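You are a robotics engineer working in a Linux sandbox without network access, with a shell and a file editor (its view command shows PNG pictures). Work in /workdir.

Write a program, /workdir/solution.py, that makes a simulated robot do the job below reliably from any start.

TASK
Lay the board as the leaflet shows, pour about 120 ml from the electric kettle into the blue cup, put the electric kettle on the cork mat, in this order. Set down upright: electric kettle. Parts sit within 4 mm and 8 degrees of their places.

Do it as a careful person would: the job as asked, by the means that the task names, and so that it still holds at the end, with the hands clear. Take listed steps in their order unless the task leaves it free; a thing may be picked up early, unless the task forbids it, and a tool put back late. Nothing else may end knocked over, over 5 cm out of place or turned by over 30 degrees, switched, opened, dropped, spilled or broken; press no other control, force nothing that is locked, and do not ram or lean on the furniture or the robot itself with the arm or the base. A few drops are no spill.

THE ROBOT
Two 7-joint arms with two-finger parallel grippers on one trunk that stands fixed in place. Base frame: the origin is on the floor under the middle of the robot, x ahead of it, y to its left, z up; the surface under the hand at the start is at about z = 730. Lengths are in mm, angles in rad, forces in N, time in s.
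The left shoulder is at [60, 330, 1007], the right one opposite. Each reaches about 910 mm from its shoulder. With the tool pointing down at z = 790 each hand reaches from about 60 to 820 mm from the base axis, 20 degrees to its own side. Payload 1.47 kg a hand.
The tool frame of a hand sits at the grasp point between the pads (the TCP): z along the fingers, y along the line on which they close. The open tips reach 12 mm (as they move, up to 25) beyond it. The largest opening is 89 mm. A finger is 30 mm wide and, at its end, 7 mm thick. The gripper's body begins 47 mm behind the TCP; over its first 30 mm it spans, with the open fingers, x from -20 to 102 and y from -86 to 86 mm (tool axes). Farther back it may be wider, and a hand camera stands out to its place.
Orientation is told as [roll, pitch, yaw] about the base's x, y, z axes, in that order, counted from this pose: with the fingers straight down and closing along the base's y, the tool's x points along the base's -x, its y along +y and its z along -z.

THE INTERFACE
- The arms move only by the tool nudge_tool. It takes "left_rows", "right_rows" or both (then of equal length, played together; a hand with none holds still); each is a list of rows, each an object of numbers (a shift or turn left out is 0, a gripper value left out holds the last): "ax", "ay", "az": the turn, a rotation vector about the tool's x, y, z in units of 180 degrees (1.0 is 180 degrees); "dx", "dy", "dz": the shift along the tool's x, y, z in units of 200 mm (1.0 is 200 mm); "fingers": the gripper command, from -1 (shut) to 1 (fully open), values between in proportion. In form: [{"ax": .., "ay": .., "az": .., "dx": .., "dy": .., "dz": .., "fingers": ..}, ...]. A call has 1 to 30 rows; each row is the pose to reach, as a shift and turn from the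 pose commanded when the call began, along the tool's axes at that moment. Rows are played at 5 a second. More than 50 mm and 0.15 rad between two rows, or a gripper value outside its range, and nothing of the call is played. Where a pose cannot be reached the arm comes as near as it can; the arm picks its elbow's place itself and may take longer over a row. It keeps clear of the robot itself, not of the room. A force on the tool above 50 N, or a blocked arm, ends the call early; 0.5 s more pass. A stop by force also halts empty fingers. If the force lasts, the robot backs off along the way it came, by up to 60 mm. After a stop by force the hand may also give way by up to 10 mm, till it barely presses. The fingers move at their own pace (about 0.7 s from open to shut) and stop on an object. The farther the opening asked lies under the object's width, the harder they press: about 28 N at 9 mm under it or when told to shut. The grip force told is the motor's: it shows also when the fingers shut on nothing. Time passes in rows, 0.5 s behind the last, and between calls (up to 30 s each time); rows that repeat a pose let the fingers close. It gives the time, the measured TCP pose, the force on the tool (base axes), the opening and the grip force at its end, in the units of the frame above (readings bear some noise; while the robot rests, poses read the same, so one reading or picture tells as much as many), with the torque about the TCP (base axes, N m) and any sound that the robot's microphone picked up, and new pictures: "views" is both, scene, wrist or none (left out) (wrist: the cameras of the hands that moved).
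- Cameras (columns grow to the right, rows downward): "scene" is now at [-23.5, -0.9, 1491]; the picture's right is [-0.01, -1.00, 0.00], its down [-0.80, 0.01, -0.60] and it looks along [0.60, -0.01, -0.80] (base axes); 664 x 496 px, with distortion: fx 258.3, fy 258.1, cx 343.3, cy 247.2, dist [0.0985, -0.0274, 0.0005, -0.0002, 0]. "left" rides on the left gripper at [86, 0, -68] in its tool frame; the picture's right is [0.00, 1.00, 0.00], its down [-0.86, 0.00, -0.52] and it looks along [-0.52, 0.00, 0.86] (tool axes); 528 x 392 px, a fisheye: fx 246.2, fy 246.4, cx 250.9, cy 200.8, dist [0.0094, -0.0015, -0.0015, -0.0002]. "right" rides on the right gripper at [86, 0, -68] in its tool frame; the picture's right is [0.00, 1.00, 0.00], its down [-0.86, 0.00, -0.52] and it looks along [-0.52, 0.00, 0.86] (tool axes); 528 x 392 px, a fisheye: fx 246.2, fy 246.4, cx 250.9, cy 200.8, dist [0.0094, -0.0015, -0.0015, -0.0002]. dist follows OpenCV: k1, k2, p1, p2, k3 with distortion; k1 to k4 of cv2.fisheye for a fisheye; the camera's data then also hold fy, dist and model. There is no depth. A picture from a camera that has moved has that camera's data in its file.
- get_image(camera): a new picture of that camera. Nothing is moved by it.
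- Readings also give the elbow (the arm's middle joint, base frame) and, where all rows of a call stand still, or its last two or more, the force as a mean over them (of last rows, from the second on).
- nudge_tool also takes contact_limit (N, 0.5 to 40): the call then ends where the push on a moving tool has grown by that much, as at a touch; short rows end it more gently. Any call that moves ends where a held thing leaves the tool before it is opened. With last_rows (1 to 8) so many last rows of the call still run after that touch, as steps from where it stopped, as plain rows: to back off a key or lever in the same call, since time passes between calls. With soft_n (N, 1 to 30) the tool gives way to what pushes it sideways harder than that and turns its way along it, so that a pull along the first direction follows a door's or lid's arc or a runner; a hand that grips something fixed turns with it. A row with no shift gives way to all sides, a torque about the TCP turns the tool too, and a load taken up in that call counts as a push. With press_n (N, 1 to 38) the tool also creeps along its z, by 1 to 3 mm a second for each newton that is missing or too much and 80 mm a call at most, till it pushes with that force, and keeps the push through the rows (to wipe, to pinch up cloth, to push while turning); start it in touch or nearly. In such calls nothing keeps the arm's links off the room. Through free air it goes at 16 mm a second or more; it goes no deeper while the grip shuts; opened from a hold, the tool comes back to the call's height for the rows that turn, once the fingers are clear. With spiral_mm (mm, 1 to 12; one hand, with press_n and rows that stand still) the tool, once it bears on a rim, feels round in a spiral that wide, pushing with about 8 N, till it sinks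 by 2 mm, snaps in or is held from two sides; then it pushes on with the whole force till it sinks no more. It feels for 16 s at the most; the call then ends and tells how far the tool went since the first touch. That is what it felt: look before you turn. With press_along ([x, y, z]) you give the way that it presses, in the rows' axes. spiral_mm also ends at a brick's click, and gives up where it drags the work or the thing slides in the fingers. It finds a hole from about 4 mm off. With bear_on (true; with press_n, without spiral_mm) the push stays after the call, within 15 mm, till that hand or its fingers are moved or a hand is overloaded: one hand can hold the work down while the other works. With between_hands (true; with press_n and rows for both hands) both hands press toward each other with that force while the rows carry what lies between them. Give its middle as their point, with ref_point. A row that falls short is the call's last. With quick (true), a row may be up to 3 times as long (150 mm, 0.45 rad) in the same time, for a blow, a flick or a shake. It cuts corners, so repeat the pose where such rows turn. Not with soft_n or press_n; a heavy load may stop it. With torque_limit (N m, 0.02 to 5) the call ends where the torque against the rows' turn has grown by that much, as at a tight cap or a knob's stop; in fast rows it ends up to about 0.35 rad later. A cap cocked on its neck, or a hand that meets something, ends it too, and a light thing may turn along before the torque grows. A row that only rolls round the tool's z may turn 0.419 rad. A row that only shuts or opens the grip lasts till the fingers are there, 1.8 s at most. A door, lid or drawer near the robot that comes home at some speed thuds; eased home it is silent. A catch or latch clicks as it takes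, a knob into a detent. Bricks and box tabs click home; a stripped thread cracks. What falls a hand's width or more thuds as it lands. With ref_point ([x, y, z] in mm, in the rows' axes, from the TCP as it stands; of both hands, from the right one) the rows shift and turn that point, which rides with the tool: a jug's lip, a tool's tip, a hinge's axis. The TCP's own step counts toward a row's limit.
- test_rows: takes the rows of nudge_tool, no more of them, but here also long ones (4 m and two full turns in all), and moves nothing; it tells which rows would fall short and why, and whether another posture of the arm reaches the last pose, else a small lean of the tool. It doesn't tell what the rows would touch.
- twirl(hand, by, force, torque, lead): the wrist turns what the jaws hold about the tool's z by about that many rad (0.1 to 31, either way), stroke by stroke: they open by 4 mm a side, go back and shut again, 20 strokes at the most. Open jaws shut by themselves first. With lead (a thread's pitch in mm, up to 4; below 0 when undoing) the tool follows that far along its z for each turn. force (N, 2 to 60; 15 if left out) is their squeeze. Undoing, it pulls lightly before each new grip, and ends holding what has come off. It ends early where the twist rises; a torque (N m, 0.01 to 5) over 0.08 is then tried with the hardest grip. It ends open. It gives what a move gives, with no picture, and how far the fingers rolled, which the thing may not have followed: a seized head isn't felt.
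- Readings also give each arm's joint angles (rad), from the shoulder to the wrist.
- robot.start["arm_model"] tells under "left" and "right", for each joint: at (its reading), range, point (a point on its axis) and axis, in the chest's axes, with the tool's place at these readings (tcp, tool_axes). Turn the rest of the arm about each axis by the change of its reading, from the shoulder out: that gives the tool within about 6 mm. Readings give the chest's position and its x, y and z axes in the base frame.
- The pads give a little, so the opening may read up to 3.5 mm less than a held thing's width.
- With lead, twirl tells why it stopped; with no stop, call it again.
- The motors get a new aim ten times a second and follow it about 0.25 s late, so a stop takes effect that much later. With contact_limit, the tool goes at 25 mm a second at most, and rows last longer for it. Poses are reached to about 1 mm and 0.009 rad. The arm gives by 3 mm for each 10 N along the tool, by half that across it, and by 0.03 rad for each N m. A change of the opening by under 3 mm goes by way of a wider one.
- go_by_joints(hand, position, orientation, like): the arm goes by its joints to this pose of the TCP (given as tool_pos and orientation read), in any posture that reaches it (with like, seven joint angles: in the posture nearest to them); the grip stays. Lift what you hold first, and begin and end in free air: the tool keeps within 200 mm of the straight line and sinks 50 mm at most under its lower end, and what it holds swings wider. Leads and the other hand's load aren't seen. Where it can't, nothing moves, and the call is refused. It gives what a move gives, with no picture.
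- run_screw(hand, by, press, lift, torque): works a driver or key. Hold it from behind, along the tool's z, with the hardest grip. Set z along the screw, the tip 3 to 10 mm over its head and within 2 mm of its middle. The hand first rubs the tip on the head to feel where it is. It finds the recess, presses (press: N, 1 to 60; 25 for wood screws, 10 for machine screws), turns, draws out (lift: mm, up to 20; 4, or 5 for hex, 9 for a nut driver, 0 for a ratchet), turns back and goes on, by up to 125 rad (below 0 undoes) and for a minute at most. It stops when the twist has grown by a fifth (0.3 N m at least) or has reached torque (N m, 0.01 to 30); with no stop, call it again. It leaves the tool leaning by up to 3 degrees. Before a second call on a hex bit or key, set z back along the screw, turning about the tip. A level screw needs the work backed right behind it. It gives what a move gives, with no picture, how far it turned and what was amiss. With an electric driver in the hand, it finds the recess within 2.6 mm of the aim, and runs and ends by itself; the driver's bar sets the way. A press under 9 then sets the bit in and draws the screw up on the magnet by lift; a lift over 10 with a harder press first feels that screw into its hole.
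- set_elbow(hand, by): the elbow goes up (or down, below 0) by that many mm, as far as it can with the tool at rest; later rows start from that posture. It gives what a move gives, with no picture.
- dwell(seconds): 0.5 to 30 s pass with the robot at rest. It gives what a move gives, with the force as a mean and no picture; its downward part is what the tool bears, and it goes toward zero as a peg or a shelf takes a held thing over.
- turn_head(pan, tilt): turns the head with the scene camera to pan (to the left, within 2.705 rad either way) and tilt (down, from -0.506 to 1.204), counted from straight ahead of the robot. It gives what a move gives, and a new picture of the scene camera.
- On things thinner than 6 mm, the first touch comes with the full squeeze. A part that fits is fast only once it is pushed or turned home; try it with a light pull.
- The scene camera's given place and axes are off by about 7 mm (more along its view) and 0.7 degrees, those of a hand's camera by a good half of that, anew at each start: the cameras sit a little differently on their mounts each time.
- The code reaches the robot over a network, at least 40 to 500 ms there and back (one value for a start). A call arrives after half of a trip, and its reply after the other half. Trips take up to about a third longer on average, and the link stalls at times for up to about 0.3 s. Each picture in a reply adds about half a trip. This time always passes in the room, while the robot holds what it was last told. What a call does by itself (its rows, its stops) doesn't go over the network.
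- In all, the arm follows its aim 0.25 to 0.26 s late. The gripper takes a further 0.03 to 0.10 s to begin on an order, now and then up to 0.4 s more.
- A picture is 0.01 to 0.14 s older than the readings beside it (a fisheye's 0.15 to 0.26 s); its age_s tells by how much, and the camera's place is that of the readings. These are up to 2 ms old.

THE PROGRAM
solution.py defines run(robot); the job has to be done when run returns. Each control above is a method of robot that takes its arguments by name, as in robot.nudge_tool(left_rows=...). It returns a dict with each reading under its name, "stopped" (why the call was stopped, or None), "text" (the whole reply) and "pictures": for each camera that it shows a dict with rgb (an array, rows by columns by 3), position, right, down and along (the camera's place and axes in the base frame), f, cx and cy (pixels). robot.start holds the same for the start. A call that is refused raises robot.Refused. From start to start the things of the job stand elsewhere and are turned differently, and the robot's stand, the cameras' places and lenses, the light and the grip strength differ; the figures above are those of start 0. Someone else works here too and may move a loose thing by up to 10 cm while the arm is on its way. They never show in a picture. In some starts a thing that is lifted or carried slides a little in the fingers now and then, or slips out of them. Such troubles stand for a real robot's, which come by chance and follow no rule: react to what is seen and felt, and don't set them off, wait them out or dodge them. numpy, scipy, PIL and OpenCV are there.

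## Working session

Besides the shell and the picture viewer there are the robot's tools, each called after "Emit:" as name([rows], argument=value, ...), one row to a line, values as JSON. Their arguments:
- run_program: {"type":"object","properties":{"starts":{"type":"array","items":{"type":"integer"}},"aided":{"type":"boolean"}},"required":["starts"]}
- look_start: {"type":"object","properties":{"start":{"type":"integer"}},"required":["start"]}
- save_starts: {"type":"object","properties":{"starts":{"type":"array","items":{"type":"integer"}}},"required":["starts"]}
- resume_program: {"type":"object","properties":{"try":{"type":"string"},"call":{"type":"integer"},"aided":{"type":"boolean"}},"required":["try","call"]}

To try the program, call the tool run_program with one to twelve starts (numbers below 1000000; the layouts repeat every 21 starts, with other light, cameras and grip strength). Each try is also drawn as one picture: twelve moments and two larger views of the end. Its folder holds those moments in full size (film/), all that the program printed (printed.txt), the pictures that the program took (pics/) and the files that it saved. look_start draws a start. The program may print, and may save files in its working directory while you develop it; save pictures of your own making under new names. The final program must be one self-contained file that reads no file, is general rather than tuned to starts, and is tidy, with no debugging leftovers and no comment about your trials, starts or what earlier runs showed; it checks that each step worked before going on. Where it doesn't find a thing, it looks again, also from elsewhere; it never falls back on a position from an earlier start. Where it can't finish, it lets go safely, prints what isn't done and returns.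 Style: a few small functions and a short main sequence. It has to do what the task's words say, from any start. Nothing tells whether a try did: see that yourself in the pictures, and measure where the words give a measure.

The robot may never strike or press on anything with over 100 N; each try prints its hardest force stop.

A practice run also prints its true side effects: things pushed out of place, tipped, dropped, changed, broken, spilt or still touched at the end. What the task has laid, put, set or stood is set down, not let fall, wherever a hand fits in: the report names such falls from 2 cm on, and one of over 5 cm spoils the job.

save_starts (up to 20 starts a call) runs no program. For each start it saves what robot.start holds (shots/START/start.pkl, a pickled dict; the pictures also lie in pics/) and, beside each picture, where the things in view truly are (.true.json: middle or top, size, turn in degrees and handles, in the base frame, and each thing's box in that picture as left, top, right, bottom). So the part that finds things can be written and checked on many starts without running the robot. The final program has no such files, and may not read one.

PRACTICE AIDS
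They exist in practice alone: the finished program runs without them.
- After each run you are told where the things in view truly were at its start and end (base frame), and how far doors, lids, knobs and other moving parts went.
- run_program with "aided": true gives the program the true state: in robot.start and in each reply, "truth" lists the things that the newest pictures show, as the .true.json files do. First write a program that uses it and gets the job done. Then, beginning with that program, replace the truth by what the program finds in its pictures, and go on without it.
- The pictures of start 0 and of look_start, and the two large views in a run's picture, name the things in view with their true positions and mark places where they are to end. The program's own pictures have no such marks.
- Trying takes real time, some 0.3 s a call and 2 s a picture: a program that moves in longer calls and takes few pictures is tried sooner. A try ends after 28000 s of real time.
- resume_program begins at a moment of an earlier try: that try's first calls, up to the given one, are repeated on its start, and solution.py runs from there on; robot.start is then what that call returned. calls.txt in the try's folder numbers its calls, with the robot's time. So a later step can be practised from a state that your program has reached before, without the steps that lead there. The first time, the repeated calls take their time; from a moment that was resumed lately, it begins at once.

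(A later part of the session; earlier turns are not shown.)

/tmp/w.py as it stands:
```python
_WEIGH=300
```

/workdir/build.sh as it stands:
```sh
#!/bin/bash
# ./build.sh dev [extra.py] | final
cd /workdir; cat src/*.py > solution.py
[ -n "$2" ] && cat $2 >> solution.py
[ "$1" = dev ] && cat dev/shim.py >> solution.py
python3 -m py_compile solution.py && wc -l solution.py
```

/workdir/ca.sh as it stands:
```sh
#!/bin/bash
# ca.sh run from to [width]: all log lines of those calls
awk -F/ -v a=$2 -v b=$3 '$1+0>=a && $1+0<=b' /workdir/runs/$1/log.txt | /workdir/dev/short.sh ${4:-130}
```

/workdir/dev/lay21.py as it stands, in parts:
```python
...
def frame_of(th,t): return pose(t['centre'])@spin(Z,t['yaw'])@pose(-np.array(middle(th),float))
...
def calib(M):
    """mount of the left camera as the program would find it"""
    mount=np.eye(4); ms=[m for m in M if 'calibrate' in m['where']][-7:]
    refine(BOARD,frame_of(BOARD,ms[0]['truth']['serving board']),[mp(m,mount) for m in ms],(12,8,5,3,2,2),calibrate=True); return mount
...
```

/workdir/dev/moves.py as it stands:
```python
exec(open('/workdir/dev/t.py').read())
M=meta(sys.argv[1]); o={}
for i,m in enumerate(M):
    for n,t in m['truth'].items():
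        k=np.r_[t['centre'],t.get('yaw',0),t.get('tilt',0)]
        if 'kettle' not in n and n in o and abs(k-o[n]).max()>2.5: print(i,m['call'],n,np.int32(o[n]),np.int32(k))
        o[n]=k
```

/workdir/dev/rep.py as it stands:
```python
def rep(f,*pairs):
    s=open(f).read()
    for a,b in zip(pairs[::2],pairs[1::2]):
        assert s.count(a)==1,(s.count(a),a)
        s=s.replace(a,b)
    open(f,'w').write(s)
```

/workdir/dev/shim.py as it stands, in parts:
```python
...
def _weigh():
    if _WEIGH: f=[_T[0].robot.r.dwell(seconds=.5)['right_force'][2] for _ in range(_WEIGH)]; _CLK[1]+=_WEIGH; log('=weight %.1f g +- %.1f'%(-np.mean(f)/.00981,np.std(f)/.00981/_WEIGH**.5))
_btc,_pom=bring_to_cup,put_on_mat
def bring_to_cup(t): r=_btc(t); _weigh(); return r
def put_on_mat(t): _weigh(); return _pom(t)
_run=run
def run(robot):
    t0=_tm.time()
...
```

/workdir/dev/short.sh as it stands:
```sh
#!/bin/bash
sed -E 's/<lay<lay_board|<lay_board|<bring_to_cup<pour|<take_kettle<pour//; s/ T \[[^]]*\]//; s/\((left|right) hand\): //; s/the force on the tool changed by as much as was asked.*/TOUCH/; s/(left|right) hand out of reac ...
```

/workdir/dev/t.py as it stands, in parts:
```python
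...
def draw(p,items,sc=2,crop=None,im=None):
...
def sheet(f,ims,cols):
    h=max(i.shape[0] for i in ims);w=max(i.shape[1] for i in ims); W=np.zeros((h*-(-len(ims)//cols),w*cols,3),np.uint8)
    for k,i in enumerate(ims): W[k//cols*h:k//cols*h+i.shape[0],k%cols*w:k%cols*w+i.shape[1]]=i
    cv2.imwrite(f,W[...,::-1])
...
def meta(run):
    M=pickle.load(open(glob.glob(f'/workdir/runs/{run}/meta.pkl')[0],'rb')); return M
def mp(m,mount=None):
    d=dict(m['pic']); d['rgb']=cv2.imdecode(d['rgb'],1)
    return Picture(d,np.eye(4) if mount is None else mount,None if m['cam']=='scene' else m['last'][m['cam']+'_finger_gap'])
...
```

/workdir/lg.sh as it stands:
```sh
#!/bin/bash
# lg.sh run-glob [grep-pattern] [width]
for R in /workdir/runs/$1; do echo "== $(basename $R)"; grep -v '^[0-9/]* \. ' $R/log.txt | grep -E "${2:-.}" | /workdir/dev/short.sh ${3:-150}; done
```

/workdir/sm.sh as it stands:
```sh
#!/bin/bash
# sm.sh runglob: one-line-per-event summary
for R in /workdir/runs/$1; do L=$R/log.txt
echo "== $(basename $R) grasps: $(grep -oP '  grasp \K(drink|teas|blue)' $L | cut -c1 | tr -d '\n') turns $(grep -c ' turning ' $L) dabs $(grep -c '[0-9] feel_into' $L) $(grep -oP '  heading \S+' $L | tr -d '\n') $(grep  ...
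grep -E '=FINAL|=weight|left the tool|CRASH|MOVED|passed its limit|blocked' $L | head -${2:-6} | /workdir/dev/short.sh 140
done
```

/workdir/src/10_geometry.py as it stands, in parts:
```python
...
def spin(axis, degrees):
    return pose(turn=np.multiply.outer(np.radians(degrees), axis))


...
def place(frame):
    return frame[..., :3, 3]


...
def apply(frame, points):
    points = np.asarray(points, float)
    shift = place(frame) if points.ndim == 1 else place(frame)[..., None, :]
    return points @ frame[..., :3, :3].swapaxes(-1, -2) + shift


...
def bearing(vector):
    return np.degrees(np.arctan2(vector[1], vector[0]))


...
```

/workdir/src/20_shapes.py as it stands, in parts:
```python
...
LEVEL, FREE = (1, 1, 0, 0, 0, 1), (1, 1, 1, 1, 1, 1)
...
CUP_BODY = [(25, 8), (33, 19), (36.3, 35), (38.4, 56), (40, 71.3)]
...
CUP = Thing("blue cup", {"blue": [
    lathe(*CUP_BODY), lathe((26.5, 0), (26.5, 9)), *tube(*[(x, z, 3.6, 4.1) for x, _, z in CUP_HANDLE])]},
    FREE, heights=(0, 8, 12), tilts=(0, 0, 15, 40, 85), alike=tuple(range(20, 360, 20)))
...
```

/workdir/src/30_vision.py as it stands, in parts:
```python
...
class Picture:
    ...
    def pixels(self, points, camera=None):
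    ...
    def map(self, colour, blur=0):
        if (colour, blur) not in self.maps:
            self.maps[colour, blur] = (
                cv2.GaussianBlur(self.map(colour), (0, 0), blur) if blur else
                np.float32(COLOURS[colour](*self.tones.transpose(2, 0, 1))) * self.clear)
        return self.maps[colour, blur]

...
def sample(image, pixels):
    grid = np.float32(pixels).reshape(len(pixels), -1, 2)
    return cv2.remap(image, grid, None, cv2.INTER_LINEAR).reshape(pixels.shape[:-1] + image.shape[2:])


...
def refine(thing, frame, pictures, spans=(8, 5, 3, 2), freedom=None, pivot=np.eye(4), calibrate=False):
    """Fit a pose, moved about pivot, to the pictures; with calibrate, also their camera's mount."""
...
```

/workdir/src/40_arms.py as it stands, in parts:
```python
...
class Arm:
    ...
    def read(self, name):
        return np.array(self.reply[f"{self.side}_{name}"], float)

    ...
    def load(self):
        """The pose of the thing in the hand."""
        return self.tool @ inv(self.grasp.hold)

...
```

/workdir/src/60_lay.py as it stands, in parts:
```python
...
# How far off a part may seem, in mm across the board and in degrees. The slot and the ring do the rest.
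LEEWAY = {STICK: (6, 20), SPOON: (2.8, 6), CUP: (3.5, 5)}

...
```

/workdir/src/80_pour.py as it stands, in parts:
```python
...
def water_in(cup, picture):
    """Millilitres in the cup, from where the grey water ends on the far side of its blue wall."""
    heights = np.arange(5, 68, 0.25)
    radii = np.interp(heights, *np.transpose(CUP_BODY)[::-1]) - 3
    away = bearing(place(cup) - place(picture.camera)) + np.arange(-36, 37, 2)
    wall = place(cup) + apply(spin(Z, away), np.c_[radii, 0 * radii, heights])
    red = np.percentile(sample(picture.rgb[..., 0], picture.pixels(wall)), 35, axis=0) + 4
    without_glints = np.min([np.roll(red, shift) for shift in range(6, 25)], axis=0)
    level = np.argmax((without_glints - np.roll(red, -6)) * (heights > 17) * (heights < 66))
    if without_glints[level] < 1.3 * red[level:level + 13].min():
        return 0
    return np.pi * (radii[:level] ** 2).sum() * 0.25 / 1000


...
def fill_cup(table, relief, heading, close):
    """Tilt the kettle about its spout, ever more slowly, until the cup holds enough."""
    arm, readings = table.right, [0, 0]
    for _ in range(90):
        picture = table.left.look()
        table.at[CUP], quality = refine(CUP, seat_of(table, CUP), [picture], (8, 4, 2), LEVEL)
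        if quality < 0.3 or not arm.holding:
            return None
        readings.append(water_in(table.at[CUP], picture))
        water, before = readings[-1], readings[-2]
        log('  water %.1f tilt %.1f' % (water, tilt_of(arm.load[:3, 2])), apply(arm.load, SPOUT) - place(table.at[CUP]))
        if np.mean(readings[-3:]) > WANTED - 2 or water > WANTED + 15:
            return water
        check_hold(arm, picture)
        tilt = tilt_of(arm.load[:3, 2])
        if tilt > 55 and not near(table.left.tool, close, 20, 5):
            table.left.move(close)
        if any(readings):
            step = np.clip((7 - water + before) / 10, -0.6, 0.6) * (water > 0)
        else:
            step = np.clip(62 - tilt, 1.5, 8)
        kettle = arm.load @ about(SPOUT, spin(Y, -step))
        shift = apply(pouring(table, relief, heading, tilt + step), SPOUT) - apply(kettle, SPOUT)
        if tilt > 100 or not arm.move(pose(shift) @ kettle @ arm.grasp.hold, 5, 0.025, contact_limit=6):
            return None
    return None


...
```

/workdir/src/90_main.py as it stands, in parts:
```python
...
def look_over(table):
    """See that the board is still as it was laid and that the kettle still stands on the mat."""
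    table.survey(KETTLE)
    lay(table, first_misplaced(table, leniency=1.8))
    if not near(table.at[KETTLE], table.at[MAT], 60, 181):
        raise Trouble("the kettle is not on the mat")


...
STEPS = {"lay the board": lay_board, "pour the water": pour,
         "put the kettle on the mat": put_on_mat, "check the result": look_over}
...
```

```bash
cd /workdir && sed -i "s/grep -c '\[0-9\] feel_into'/grep -c '! nu.* sink_to<feel_into'/" sm.sh && python3 - <<'E'
exec(open('/workdir/dev/rep.py').read())
rep('dev/shim.py','''def bring_to_cup(t): r=_btc(t); _weigh(); return r
def put_on_mat(t): _weigh(); return _pom(t)
''','''def put_on_mat(t): _weigh(); return _pom(t)
STEPS["put the kettle on the mat"]=put_on_mat
''')
E
for r in 023_start56 023_start62 023_start57 021_start30 023_start34; do ./lg.sh $r 'seated\? (blue|tea)|inhand (blue|tea)|FINAL' 110; done; ./lg.sh 023_start50 'fill_cup|=water|heading ' 200 | head -8; grep -B4 -m1 '=water' runs/023_start50/log.txt | dev/short.sh 200
```

```text
== 023_start56
69/120 seated? teaspoon [-5.8 2.5 3.6] [6.5 4.2] q0.00
94/165 inhand teaspoon [-1.9 1.1 -0.2 0.5 -0.6]
109/192 seated? teaspoon [2.6 -1.4 0.4] [3. 2.7] q0.90
132/227 inhand teaspoon [0.8 -0.2 -0.1 -0.3 -2.7]
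148/255 seated? teaspoon [0.4 -1. 0.9] [1.1 2.7] q0.90
148/255 seated? blue cup [9.8 -1.4 -3.4] [10. 19.1] q0.00
172/305 inhand blue cup [3.5 -2.3 1.6 -3.6 -4.8]
187/328 seated? teaspoon [0.6 -0.5 -1.1] [0.9 2.1] q0.90
187/328 seated? blue cup [-2.3 1.9 -0.1] [3. 4.3] q0.75
647/883 seated? teaspoon [0.5 -0.5 0.1] [0.7 2.7] q0.90
647/883 seated? blue cup [-2.2 2.2 0.9] [3.1 4.4] q0.82
650/893 =FINAL [0.6 0.5 0.5 -1. 0.] [0.1 0.4 0.3 -1. -5.] [3.2 -1.6 0. -4. 0.] kettle [1.2 1.8 7.5] 0
== 023_start62
63/123 seated? teaspoon [-8.2 -2.3 2.8] [8.6 6.3] q0.07
88/168 inhand teaspoon [0. 0.1 -1.2 -0.1 -0.8]
105/202 seated? teaspoon [0.2 1.5 0.] [1.5 2.6] q0.83
105/202 seated? blue cup [9.3 -3.8 -8.9] [10.7 21.4] q0.00
144/284 inhand blue cup [-0. -0.5 1.2 0.3 0.3]
158/312 seated? teaspoon [0.2 1.1 0.4] [1.1 1.6] q0.85
158/312 seated? blue cup [0. -0. 0.5] [0.2 0.3] q0.74
624/1008 seated? teaspoon [-0.3 1. 0.8] [1.1 1.2] q0.83
624/1008 seated? blue cup [-0.2 -0.1 0.3] [0.3 0.3] q0.75
627/1018 =FINAL [-0.6 -0.9 0.5 0. 0.] [-0.1 -1.5 0.3 0. 0.] [0.2 -0.8 0. 0. 0.] kettle [-0.3 -2.6 7.5] 0
== 023_start57
62/122 seated? teaspoon [-5.1 -6.8 0.9] [8.5 1.7] q0.01
95/184 seated? teaspoon [-7.6 -9.6 1.2] [12.2 0.5] q0.01
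120/232 inhand teaspoon [-0.6 -0.1 -0.6 1.7 -3.7]
137/263 seated? teaspoon [1.9 0.4 0.8] [1.9 4.4] q0.91
137/263 seated? blue cup [0. 0. 0.] [0. 0.] q0.00
161/322 inhand blue cup [-0.8 0.7 0.3 0.7 -0.9]
177/351 seated? teaspoon [1.7 0.3 1.] [1.8 3.2] q0.90
177/351 seated? blue cup [1. -0.7 0.4] [1.2 1.4] q0.69
615/984 seated? teaspoon [2.3 0.8 0.3] [2.4 1.8] q0.90
615/984 seated? blue cup [0.9 -1. 0.4] [1.4 1.2] q0.77
618/990 =FINAL [0.2 -0.1 0.5 0. 0.] [-2.1 -1.5 0.3 0. -5.] [-0.4 1.3 0. 0. 0.] kettle [1.6 3.3 7.5] 0
== 021_start30
62/124 seated? teaspoon [-6.6 -16.5 -3.4] [17.9 31.9] q0.39
85/171 inhand teaspoon [0. -0.9 -0.3 -0.2 -2.9]
100/201 seated? teaspoon [-1. 0.7 1.2] [1.3 3.5] q0.72
100/201 seated? blue cup [0. 0. 0.] [0. 0.] q0.00
124/253 inhand blue cup [2.2 -1.6 2.7 2.9 -3.8]
138/280 seated? teaspoon [-1.4 0.7 0.9] [1.6 3.5] q0.75
138/280 seated? blue cup [-2. 1.7 0.6] [2.7 3.5] q0.82
286/574 seated? teaspoon [-1.5 0.8 0.8] [1.8 3.9] q0.70
286/574 seated? blue cup [-2. 1.6 0.9] [2.6 3.4] q0.89
289/581 =FINAL [0.2 -0.4 0.5 0. 0.] [1.1 -0.5 0.3 0. -5.] [2.1 -2. 0. 4. 0.] kettle [2.6 1.3 7.5] 0
== 023_start34
63/117 seated? teaspoon [-2.1 0.7 13.3] [5.8 2.4] q0.02
88/159 inhand teaspoon [-0.3 -1.2 -0.5 0.2 0.4]
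105/187 seated? teaspoon [1.7 1.9 -0.3] [2.6 1.5] q0.81
105/187 seated? blue cup [0. 0. 0.] [0. 0.] q0.00
129/237 inhand blue cup [-0.4 -0. -0.6 -0.7 -0.9]
143/263 seated? teaspoon [1.7 1.7 0.4] [2.4 1.3] q0.78
143/263 seated? blue cup [-0. 1.3 1.] [1.3 0.5] q0.85
588/848 seated? teaspoon [1.5 1.6 -0.2] [2.2 0.6] q0.75
588/848 seated? blue cup [0. 1.5 0.8] [1.6 0.5] q0.85
591/858 =FINAL [-0.7 0. 0.5 0. 0.] [-2. -1.9 0.3 -0. 0.] [-0.4 -1.5 0. 0. 0.] kettle [-0.5 -4.1 7.5] 0
== 023_start50
188/349 heading -30
678/797 =water [0, 0, 0]
681/804 heading -30
1127/1216 =water [133, 131, 132]
675/797 . nu r [624.6 18.7 1067.7] F [-0.3 0. -10.4] g 27.4 27.5 pour
676/797 refine blue cup pic 140 q 0.83 [0.8 -0.9 0. 0. 0.] pour
677/797 refine blue cup pic 141 q 0.84 [1.1 -1. 0. -0.1 0.] pour
678/797 refine blue cup pic 142 q 0.84 [0.9 -0.9 0. 0.1 0.] pour
678/797 =water [0, 0, 0]
```

```bash
cd /workdir && ./ca.sh 023_start61 76 84 130;  ./ca.sh 023_start30 77 82 130; ./ca.sh 023_start30 190 195 130; python3 dev/moves.py 023_start30 | head -20 | cut -c1-150
```

```text
76/145 refine teaspoon pic 22 q 0.85 [-1.5 -0.1 2.8 -0.3 2.9] seize
76/145 settle teaspoon pic 22 q 0.82 [-0.8 -0.2 0.3 -0. 0.] seize
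77/147 . nu l [322.1 209.5 803.3] F [-0.4 0.6 0.1] g 17.5 0.0 seize
78/149 . nu l [320.7 209.9 779.6] F [0.2 0.7 -0.3] g 17.5 0.1 seize
79/150 . nu l [321.6 210.2 777.5] F [0.5 0. 0.] g 17.5 0.1 move_exactly<seize
80/152 . nu l [321.5 210.2 777.5] F [0.1 -0.4 -1.] g 6.8 27.1 grip<seize
81/154 . nu l [321.3 210. 819.9] F [-0.5 0.1 0.5] g 6.8 0.1 set_in_place
82/155 ! nu l [320.8 207.4 819.6] F [-0.3 -0.9 0.1] g 0.0 21.8 carry<set_in_place row 2 the held thing left the tool; the commande
83/157 . nu l [320.7 207.8 819.5] F [-0.4 0.3 0.7] g 18.1 0.2 grip<let_go<set_in_place
84/159 . nu l [321. 208.2 894.9] F [-1.1 -0.1 1.] g 18.1 0.0 let_go<set_in_place
77/160 . nu l [332.1 215.5 780.7] F [-0.8 -0.1 -0.1] g 17.3 0.1 seize
78/161 . nu l [332.9 214.6 778.2] F [0.2 0.3 0.3] g 17.3 0.0 move_exactly<seize
79/162 . nu l [332.7 214.4 778.1] F [0.6 0.8 0.5] g 6.9 27.1 grip<seize
80/164 . nu l [332.8 214.7 820.1] F [-0.6 0. -0.6] g 6.9 27.4 set_in_place
81/167 ! nu l [323.2 121.9 818.2] F [-1.2 -2.1 0.5] g 0.0 22.3 carry<set_in_place row 7 the held thing left the tool; the commande
82/169 . nu l [322.9 123.4 817.7] F [0.8 -0.2 -1.] g 17.6 0.0 grip<let_go<set_in_place
190/380 . nu l [397. 415.2 803.9] F [-0.1 0.2 -1.1] g 88.8 0.0 move_exactly<seize
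191/382 . nu l [397.1 415. 804.1] F [-0.3 -0.6 0.6] g 78.9 27.9 grip<seize
192/384 . nu l [396.8 415.1 846.1] F [-0.7 1.5 -2.] g 78.9 27.9 set_in_place
193/386 ! nu l [393.9 294.2 849.] F [-0.4 0.2 -0.2] g 0.0 22.2 carry<set_in_place row 9 the held thing left the tool; the commande
194/389 . nu l [394.1 296. 848.9] F [-0.7 0.8 0.7] g 89.1 0.0 grip<let_go<set_in_place
195/391 . nu l [393.8 295.1 924.] F [0.2 0.7 -0.4] g 89.1 0.1 let_go<set_in_place
13 43 drink stick [281 301 790 -92   0] [ 423  -43  838 -156    0]
14 54 drink stick [ 423  -43  838 -156    0] [ 423  -43  794 -156    0]
23 88 long teaspoon [327 214 757  -2   0] [319 192 748 -32  23]
32 118 long teaspoon [319 192 748 -32  23] [305 -31 769 -66   4]
33 127 long teaspoon [305 -31 769 -66   4] [305 -32 749 -66   5]
42 156 long teaspoon [305 -32 749 -66   5] [303 -28 771 -66   3]
43 165 long teaspoon [303 -28 771 -66   3] [304 -29 749 -66   5]
52 199 blue cup [ 383  408  774 -157    0] [ 393  366  774 -156    0]
61 226 blue cup [ 393  366  774 -156    0] [ 376   31  800 -156    0]
62 234 blue cup [ 376   31  800 -156    0] [ 375   31  778 -156    0]
66 244 matt spoon [ 848 -102  805  -35   47] [851 -96 802 -41  46]
71 266 matt spoon [851 -96 802 -41  46] [ 848 -102  805  -35   47]
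77 289 matt spoon [ 848 -102  805  -35   47] [851 -96 802 -41  46]
98 631 matt spoon [851 -96 802 -41  46] [ 848 -102  805  -35   47]
99 633 matt spoon [ 848 -102  805  -35   47] [851 -96 802 -41  46]
103 641 matt spoon [851 -96 802 -41  46] [ 848 -102  805  -35   47]
104 643 matt spoon [ 848 -102  805  -35   47] [851 -96 802 -41  46]
105 645 matt spoon [851 -96 802 -41  46] [ 848 -102  805  -35   47]
106 647 matt spoon [ 848 -102  805  -35   47] [851 -96 802 -41  46]
107 649 matt spoon [851 -96 802 -41  46] [ 848 -102  805  -35   47]
```

```bash
cd /workdir && ./ca.sh 023_start50 189 505 200 | cut -c1-200 | head -32;  ./ca.sh 023_start50 670 675 200 | head
```

```text
189/355 . go l [426.5 302. 1140.6] F [0.8 0.3 -0.6] g 88.7 0.0 travel<watch<bring_to_cup
190/355 refine serving board pic 48 q 0.83 [1.9 -0.5 0. 0.3 0.] track<bring_to_cup
191/362 . nu r [673.7 -151.5 1005.2] F [0.1 0. -9.3] g 29.6 28.1 carry<bring_to_cup
192/366 . nu r [651.1 6.1 1037.7] F [-0.1 -0.9 -10.4] g 29.6 27.7 carry<bring_to_cup
193/366 refine serving board pic 49 q 0.81 [1.2 -1.5 0. 0.3 0.] track<bring_to_cup
493/366 =weight 1014.3 g +- 2.8
494/366 water 0.0 tilt 11.1 [9. 0.1 329.8]
494/366 hold kettle q 0.84 [0.9 1.7 1.7 -0.1 -0.6] 1
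495/686 . nu r [648.8 0.1 1057.2] F [0.1 -0.1 -10.5] g 31.5 28.1 fill_cup<pour
496/686 water 0.0 tilt 17.3 [4.6 -5.1 324.]
496/686 hold kettle q 0.80 [0.9 3.2 2.2 -1.2 0.1] 1
497/688 . nu r [651. 0.9 1051.8] F [-1.2 -0.5 -10.] g 31.5 27.8 fill_cup<pour
498/688 water 0.0 tilt 25.0 [8.6 -5. 286.6]
498/688 hold kettle q 0.82 [0.3 1.3 1.9 0.2 0.3] 1
499/690 . nu r [644.9 6.6 1056.7] F [0.2 0.1 -10.3] g 31.3 27.5 fill_cup<pour
500/690 water 0.0 tilt 33.2 [6.7 -3.4 257.9]
500/690 hold kettle q 0.79 [-0.2 1.5 1.5 -0.1 -0.4] 1
501/693 . nu r [636.3 11.6 1078.3] F [-0.1 0.3 -9.9] g 30.4 27.7 fill_cup<pour
502/693 water 0.0 tilt 40.6 [6.5 -2.4 249.8]
502/693 hold kettle q 0.83 [-0.2 2.3 1.6 0.1 0.4] 1
503/695 . nu r [625.9 15.7 1084.3] F [-0.1 0.3 -9.9] g 28.0 27.6 fill_cup<pour
504/695 water 0.0 tilt 47.8 [7.3 -5.1 227.8]
504/695 hold kettle q 0.82 [-0.8 2.2 2.5 0.1 0.2] 1
505/697 . nu r [618.9 19.2 1084.3] F [-0.4 0.2 -10.5] g 27.6 28.1 fill_cup<pour
670/793 . nu r [605.2 29.6 1083.1] F [-0.7 0.4 -10.8] g 27.4 28.6 fill_cup<pour
671/793 water 0.0 tilt 58.4 [7.8 -5.1 189.7]
671/793 hold kettle q 0.82 [-1. 2.7 1.3 0.7 0.6] 1
672/794 . nu r [604.1 31.2 1081.8] F [-0.3 0.6 -9.8] g 27.4 28.1 fill_cup<pour
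673/794 water 0.0 tilt 58.6 [6.7 -3.5 188.2]
673/794 hold kettle q 0.81 [-1.4 2.4 1.2 0.5 0.4] 1
674/795 . nu r [604.2 29.9 1082.3] F [0.6 0.2 -9.2] g 27.4 27.9 fill_cup<pour
675/797 . nu r [624.6 18.7 1067.7] F [-0.3 0. -10.4] g 27.4 27.5 pour
```

```bash
cd /workdir && ./ca.sh 023_start50 506 530 100 | grep -v hold | head -26; grep -P '  water' runs/023_start50/log.txt | awk '{printf "%s ", $5}' | cut -c1-700; python3 - <<'E'
import pickle
M=pickle.load(open('/workdir/runs/023_start50/meta.pkl','rb'))
for m in M[70:78]: print(m['call'],m['last']['right_orientation'],m['last']['right_joint angles'])
print(M[70]['last']['text'][:1200])
E
```

```text
506/697 water 0.0 tilt 50.8 [5.5 -4.4 217.]
507/700 . nu r [604.1 29.7 1082.] F [-0.4 -0.9 -9.2] g 27.6 28.0 fill_cup<pour
508/700 water 0.0 tilt 58.7 [8.7 -3.9 187.8]
509/702 . nu l [445. 200.3 1021.2] F [0.5 0.8 0.2] g 88.7 0.0 fill_cup<pour
510/703 . nu r [596. 30.8 1078.7] F [-0.9 -0.4 -10.5] g 27.6 28.1 fill_cup<pour
511/703 water 0.0 tilt 62.0 [7.5 -3.8 176.2]
512/704 . nu r [589.4 35.8 1079.] F [0. 1. -9.9] g 27.6 27.5 fill_cup<pour
513/704 water 0.0 tilt 63.5 [5.6 -4.2 170.2]
514/706 . nu r [587.4 37.3 1076.8] F [0.2 0.1 -9.8] g 27.6 28.1 fill_cup<pour
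515/706 water 0.0 tilt 65.5 [8.1 -6.7 162.6]
516/707 . nu r [583.3 41.3 1076.6] F [0.4 -0.3 -9.8] g 27.6 27.9 fill_cup<pour
517/707 water 43.3 tilt 66.6 [7.6 -3.2 158.1]
518/708 . nu r [584.9 41.1 1076.2] F [-0.4 -0.1 -10.2] g 27.6 28.2 fill_cup<pour
519/708 water 0.0 tilt 65.9 [7.1 -3.7 161.2]
520/709 . nu r [584.2 40.8 1077.5] F [1.4 -1.2 -10.3] g 27.6 28.1 fill_cup<pour
521/709 water 42.5 tilt 66.1 [6.8 -4. 161.]
522/710 . nu r [586. 39.7 1076.5] F [-0.8 -0.3 -9.6] g 27.6 27.8 fill_cup<pour
523/710 water 0.0 tilt 65.4 [6.6 -4.2 162.3]
524/712 . nu r [586.2 38.5 1077.8] F [0. -0.7 -9.5] g 27.0 27.8 fill_cup<pour
525/712 water 44.1 tilt 65.3 [6.4 -4.9 163.6]
526/713 . nu r [588.5 38.6 1077.9] F [0.8 0.4 -10.9] g 27.0 27.8 fill_cup<pour
527/713 water 0.0 tilt 64.9 [8.2 -3.3 164.9]
528/714 . nu r [587.4 38.7 1077.7] F [0. 0.3 -9.9] g 27.0 27.8 fill_cup<pour
529/714 water 0.0 tilt 64.9 [7. -3.6 164.7]
530/715 . nu r [586.5 38.7 1078.8] F [0.4 0.6 -10.7] g 27.0 28.1 fill_cup<pour
11.1 17.3 25.0 33.2 40.6 47.8 50.8 58.7 62.0 63.5 65.5 66.6 65.9 66.1 65.4 65.3 64.9 64.9 64.8 64.9 64.5 64.4 64.3 63.6 63.6 63.7 63.6 63.7 63.7 63.7 63.1 63.3 62.4 62.4 62.2 62.4 62.4 62.5 62.5 62.6 62.6 62.2 62.0 61.3 61.2 61.2 61.4 61.3 61.3 61.4 61.2 61.4 61.4 61.4 61.4 61.3 61.3 60.8 60.8 60.8 60.1 60.0 60.0 60.1 59.5 59.8 59.7 59.6 59.6 59.7 59.8 58.9 59.0 59.0 59.1 58.9 58.5 58.0 58.5 58.6 58.3 58.5 58.4 58.5 58.5 58.4 58.5 58.4 58.4 58.6 10.7 21.9 29.3 37.6 44.4 47.8 52.8 61.3 62.4 62.3 62.8 63.3 64.1 64.2 65.1 65.9 66.4 66.8 66.6 66.3 66.8 67.2 67.9 68.0 68.8 69.0 69.9 69.8 69.6 70.2 70.4 71.1 71.6 71.9 72.7 73.2 73.3 74.4 75.1 75.0 74.4 74.5 73.7 74.2 74.9 75.1 76.2 76.8 76.4 77.6 
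535 [1.499, 0.48, -0.702] [2.555, -0.789, -1.871, 2.239, -0.307, -0.705, -1.635]
537 [1.498, 0.48, -0.702] [2.55, -0.787, -1.868, 2.246, -0.309, -0.707, -1.634]
539 [1.498, 0.482, -0.703] [2.553, -0.787, -1.871, 2.241, -0.305, -0.707, -1.635]
541 [1.492, 0.495, -0.705] [2.543, -0.789, -1.861, 2.239, -0.304, -0.693, -1.623]
543 [1.492, 0.495, -0.705] [2.541, -0.792, -1.862, 2.241, -0.309, -0.693, -1.625]
545 [1.492, 0.495, -0.705] [2.546, -0.791, -1.864, 2.238, -0.305, -0.693, -1.625]
547 [1.492, 0.495, -0.705] [2.545, -0.791, -1.864, 2.238, -0.305, -0.693, -1.625]
549 [1.492, 0.495, -0.705] [2.545, -0.791, -1.864, 2.238, -0.305, -0.693, -1.625]
clock: 717.2
left_tool_pos: [444.4, 200.4, 1021.6]
left_orientation: [0.005, -0.571, -1.4]
left_force: [-0.6, -0.3, 0.2]
left_wrist_torque: [-0.04, -0.01, -0.02]
left_finger_gap: 88.7
left_finger_force: 0.0
left_joint angles: [1.33, -0.873, -1.031, 2.391, -0.295, 0.958, 2.253]
left_elbow: [53.4, 542.0, 1215.2]
right_tool_pos: [589.6, 37.4, 1078.3]
right_orientation: [1.499, 0.48, -0.702]
right_force: [0.1, 0.4, -9.9]
right_wrist_torque: [-0.1, -0.11, -0.01]
right_finger_gap: 27.0
right_finger_force: 27.7
right_joint angles: [2.555, -0.789, -1.871, 2.239, -0.307, -0.705, -1.635]
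right_elbow: [268.5, -409.8, 1200.8]
right joints allow a turn about the tool's z of: [6.283, -2.094]
chest position: [0.1, -0.0, 1006.9]
chest axes: [[1.0, 0.0, -0.0002], [0.0, 1.0, 0.0], [0.0002, 0.0, 1.0]]
head pan, tilt: [0.0, 0.948]
```

```bash
cd /workdir && cat > /tmp/a.py <<'E'
exec(open('dev/lay21.py').read())
log=print
from multiprocessing import Pool
def one(run):
    M=meta(run); out=[]; ims=[]
    mount=calib(M)
    for m in M:
        if 'fill_cup' in m['where'] or m['where'].startswith('look<_look2<pour'):
            p=mp(m,mount); T=frame_of(CUP,m['truth']['blue cup'])
            T,q=refine(CUP,T,[p],(8,4,2),LEVEL)
            heights = np.arange(5, 68, 0.25)
            radii = np.interp(heights, *np.transpose(CUP_BODY)[::-1]) - 3
            away = bearing(place(T) - place(p.camera)) + np.arange(-50, 51, 2)
            wall = place(T) + apply(spin(Z, away), np.c_[radii, 0 * radii, heights])
            out.append((m['call'],sample(p.rgb, p.pixels(wall)),water_in(T,p),m['truth']['electric kettle']['tilt']))
            if run=='023_start50' and (m['call'] in (511,517,519,525) or 1075<m['call']<1100 and m['call']%6 in (0,1)): ims.append(draw(p,[(CUP,T)],3,320)); print(m['call'],out[-1][2:])
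    if ims: sheet('/tmp/o.png',ims[:8],4)
    return run,out
D=pickle.load(open('/tmp/water.pkl','rb'))
with Pool(2) as p:
    D.update(p.map(one,[os.path.basename(r) for r in sorted(glob.glob('runs/023_*'))]))
pickle.dump(D,open('/tmp/water.pkl','wb'))
E
python3 /tmp/a.py
```

```text
511 (0, 62)
517 (np.float64(43.30389145014618), 67)
519 (0, 66)
525 (np.float64(44.062697000056374), 65)
1081 (np.float64(44.824022165182505), 77)
1087 (np.float64(44.824022165182505), 78)
1093 (np.float64(59.77348162299469), 78)
1099 (np.float64(73.09021009178845), 79)
```

View /tmp/o.png

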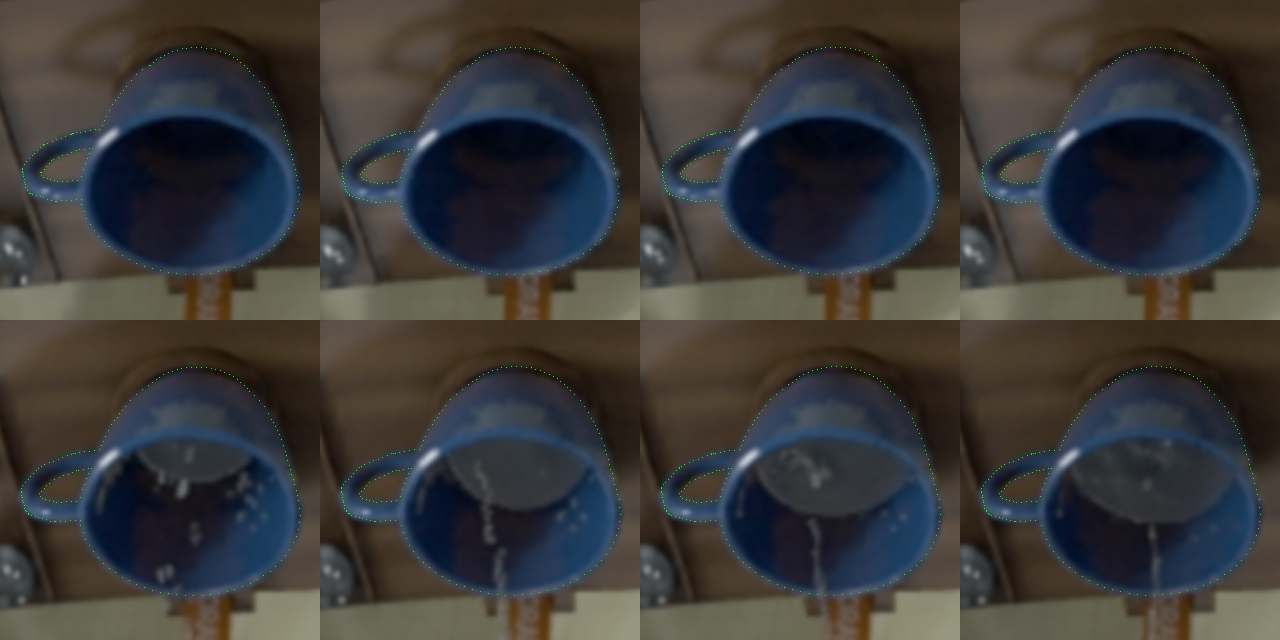

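```bash
cd /workdir && cat > /tmp/b.py <<'E'
exec(open('dev/t.py').read())
D=pickle.load(open('/tmp/water.pkl','rb'))
heights = np.arange(5, 68, 0.25)
radii = np.interp(heights, *np.transpose(CUP_BODY)[::-1]) - 3
def w(rgb,mix,cut,pc):
    red=np.percentile(rgb[cut:len(rgb)-cut]@mix,pc,axis=0)+4
    below=np.min([np.roll(red,k) for k in range(6,25)],axis=0)
    drop=(below-np.roll(red,-6))*(heights>17)*(heights<66)
    level=drop.argmax()
    r=below[level]/red[level:level+13].min()
    return np.pi * (radii[:level] ** 2).sum() * 0.25 / 1000, r, below[level]-red[level:level+13].min()
for mix in ([1,0,0],[0,1,0],[.5,.5,0],[.6,.6,-.2],[.7,.8,-.5]):
  for cut,pc in ((7,35),(0,35),(0,50)):
    z=[];nz=[];sd=[]
    for k,v in D.items():
        if not v: continue
        R=[w(x[1],np.array(mix),cut,pc) for x in v]
        z+=[r[1:] for r,x in zip(R[:-3],v) if x[3]<74 and r[0]>0]; nz+=[r[1:] for r,x in zip(R,v) if x[2]>55]
        a=[r[0] for r,x in zip(R,v) if x[2]>55]; sd+=list(np.minimum(np.diff(a),0))
    print(mix,cut,pc,np.max(z,0),np.min(nz,0),'back %.2f %.1f'%(np.sqrt(np.mean(np.square(sd))),min(sd)))
E
python3 /tmp/b.py
```

```text
[1, 0, 0] 7 35 [1.46 3.76] [1.42 6.32] back 1.31 -8.4
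[1, 0, 0] 0 35 [1.71 6.79] [1.41 6.31] back 1.09 -7.5
[1, 0, 0] 0 50 [1.54 3.77] [1.37 6.81] back 1.33 -8.4
[0, 1, 0] 7 35 [1.12 1.05] [1.24 5.77] back 1.25 -8.4
[0, 1, 0] 0 35 [1.22 1.92] [1.25 6.2 ] back 1.27 -7.5
[0, 1, 0] 0 50 [1.12 1.15] [1.16 4.65] back 1.38 -9.4
[0.5, 0.5, 0] 7 35 [1.26 2.42] [1.33 6.93] back 1.17 -7.5
[0.5, 0.5, 0] 0 35 [1.44 4.33] [1.32 6.9 ] back 1.19 -7.5
[0.5, 0.5, 0] 0 50 [1.24 2.32] [1.26 6.3 ] back 1.25 -7.5
[0.6, 0.6, -0.2] 7 35 [1.55 3.51] [1.44 6.96] back 1.22 -8.4
[0.6, 0.6, -0.2] 0 35 [1.64 5.56] [1.44 7.17] back 1.19 -6.6
[0.6, 0.6, -0.2] 0 50 [1.48 3.35] [1.35 7.  ] back 1.21 -7.5
[0.7, 0.8, -0.5] 7 35 [2.31 4.67] [1.56 7.75] back 1.20 -6.6
[0.7, 0.8, -0.5] 0 35 [3.9  6.95] [1.54 7.84] back 1.18 -6.6
[0.7, 0.8, -0.5] 0 50 [2.53 4.75] [1.55 8.16] back 1.13 -7.5
```

```bash
cd /workdir && cat > /tmp/e.py <<'E'
exec(open('dev/rep.py').read())
rep('src/80_pour.py','''    red = np.percentile(sample(picture.rgb[..., 0], picture.pixels(wall)), 35, axis=0) + 4
    without_glints = np.min([np.roll(red, shift) for shift in range(6, 25)], axis=0)
    level = np.argmax((without_glints - np.roll(red, -6)) * (heights > 17) * (heights < 66))
    if without_glints[level] < 1.3 * red[level:level + 13].min():
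        return 0
''','''    green = np.percentile(sample(picture.rgb[..., 1], picture.pixels(wall)), 35, axis=0)
    without_glints = np.min([np.roll(green, shift) for shift in range(6, 25)], axis=0)
    level = np.argmax((without_glints - np.roll(green, -6)) * (heights > 17) * (heights < 66))
    if without_glints[level] < green[level:level + 13].min() + 3:
        return 0
''','''        if any(readings):
''','''        if any(readings[-3:]):
''')
rep('src/60_lay.py','SPOON: (2.8, 6), CUP: (3.5, 5)','SPOON: (2.5, 6), CUP: (2.5, 5)')
rep('src/90_main.py','leniency=1.8','leniency=1.7')
E
python3 /tmp/e.py && echo "_WEIGH=400" > /tmp/w.py && ./build.sh dev /tmp/w.py
```

```text
1376 solution.py
```

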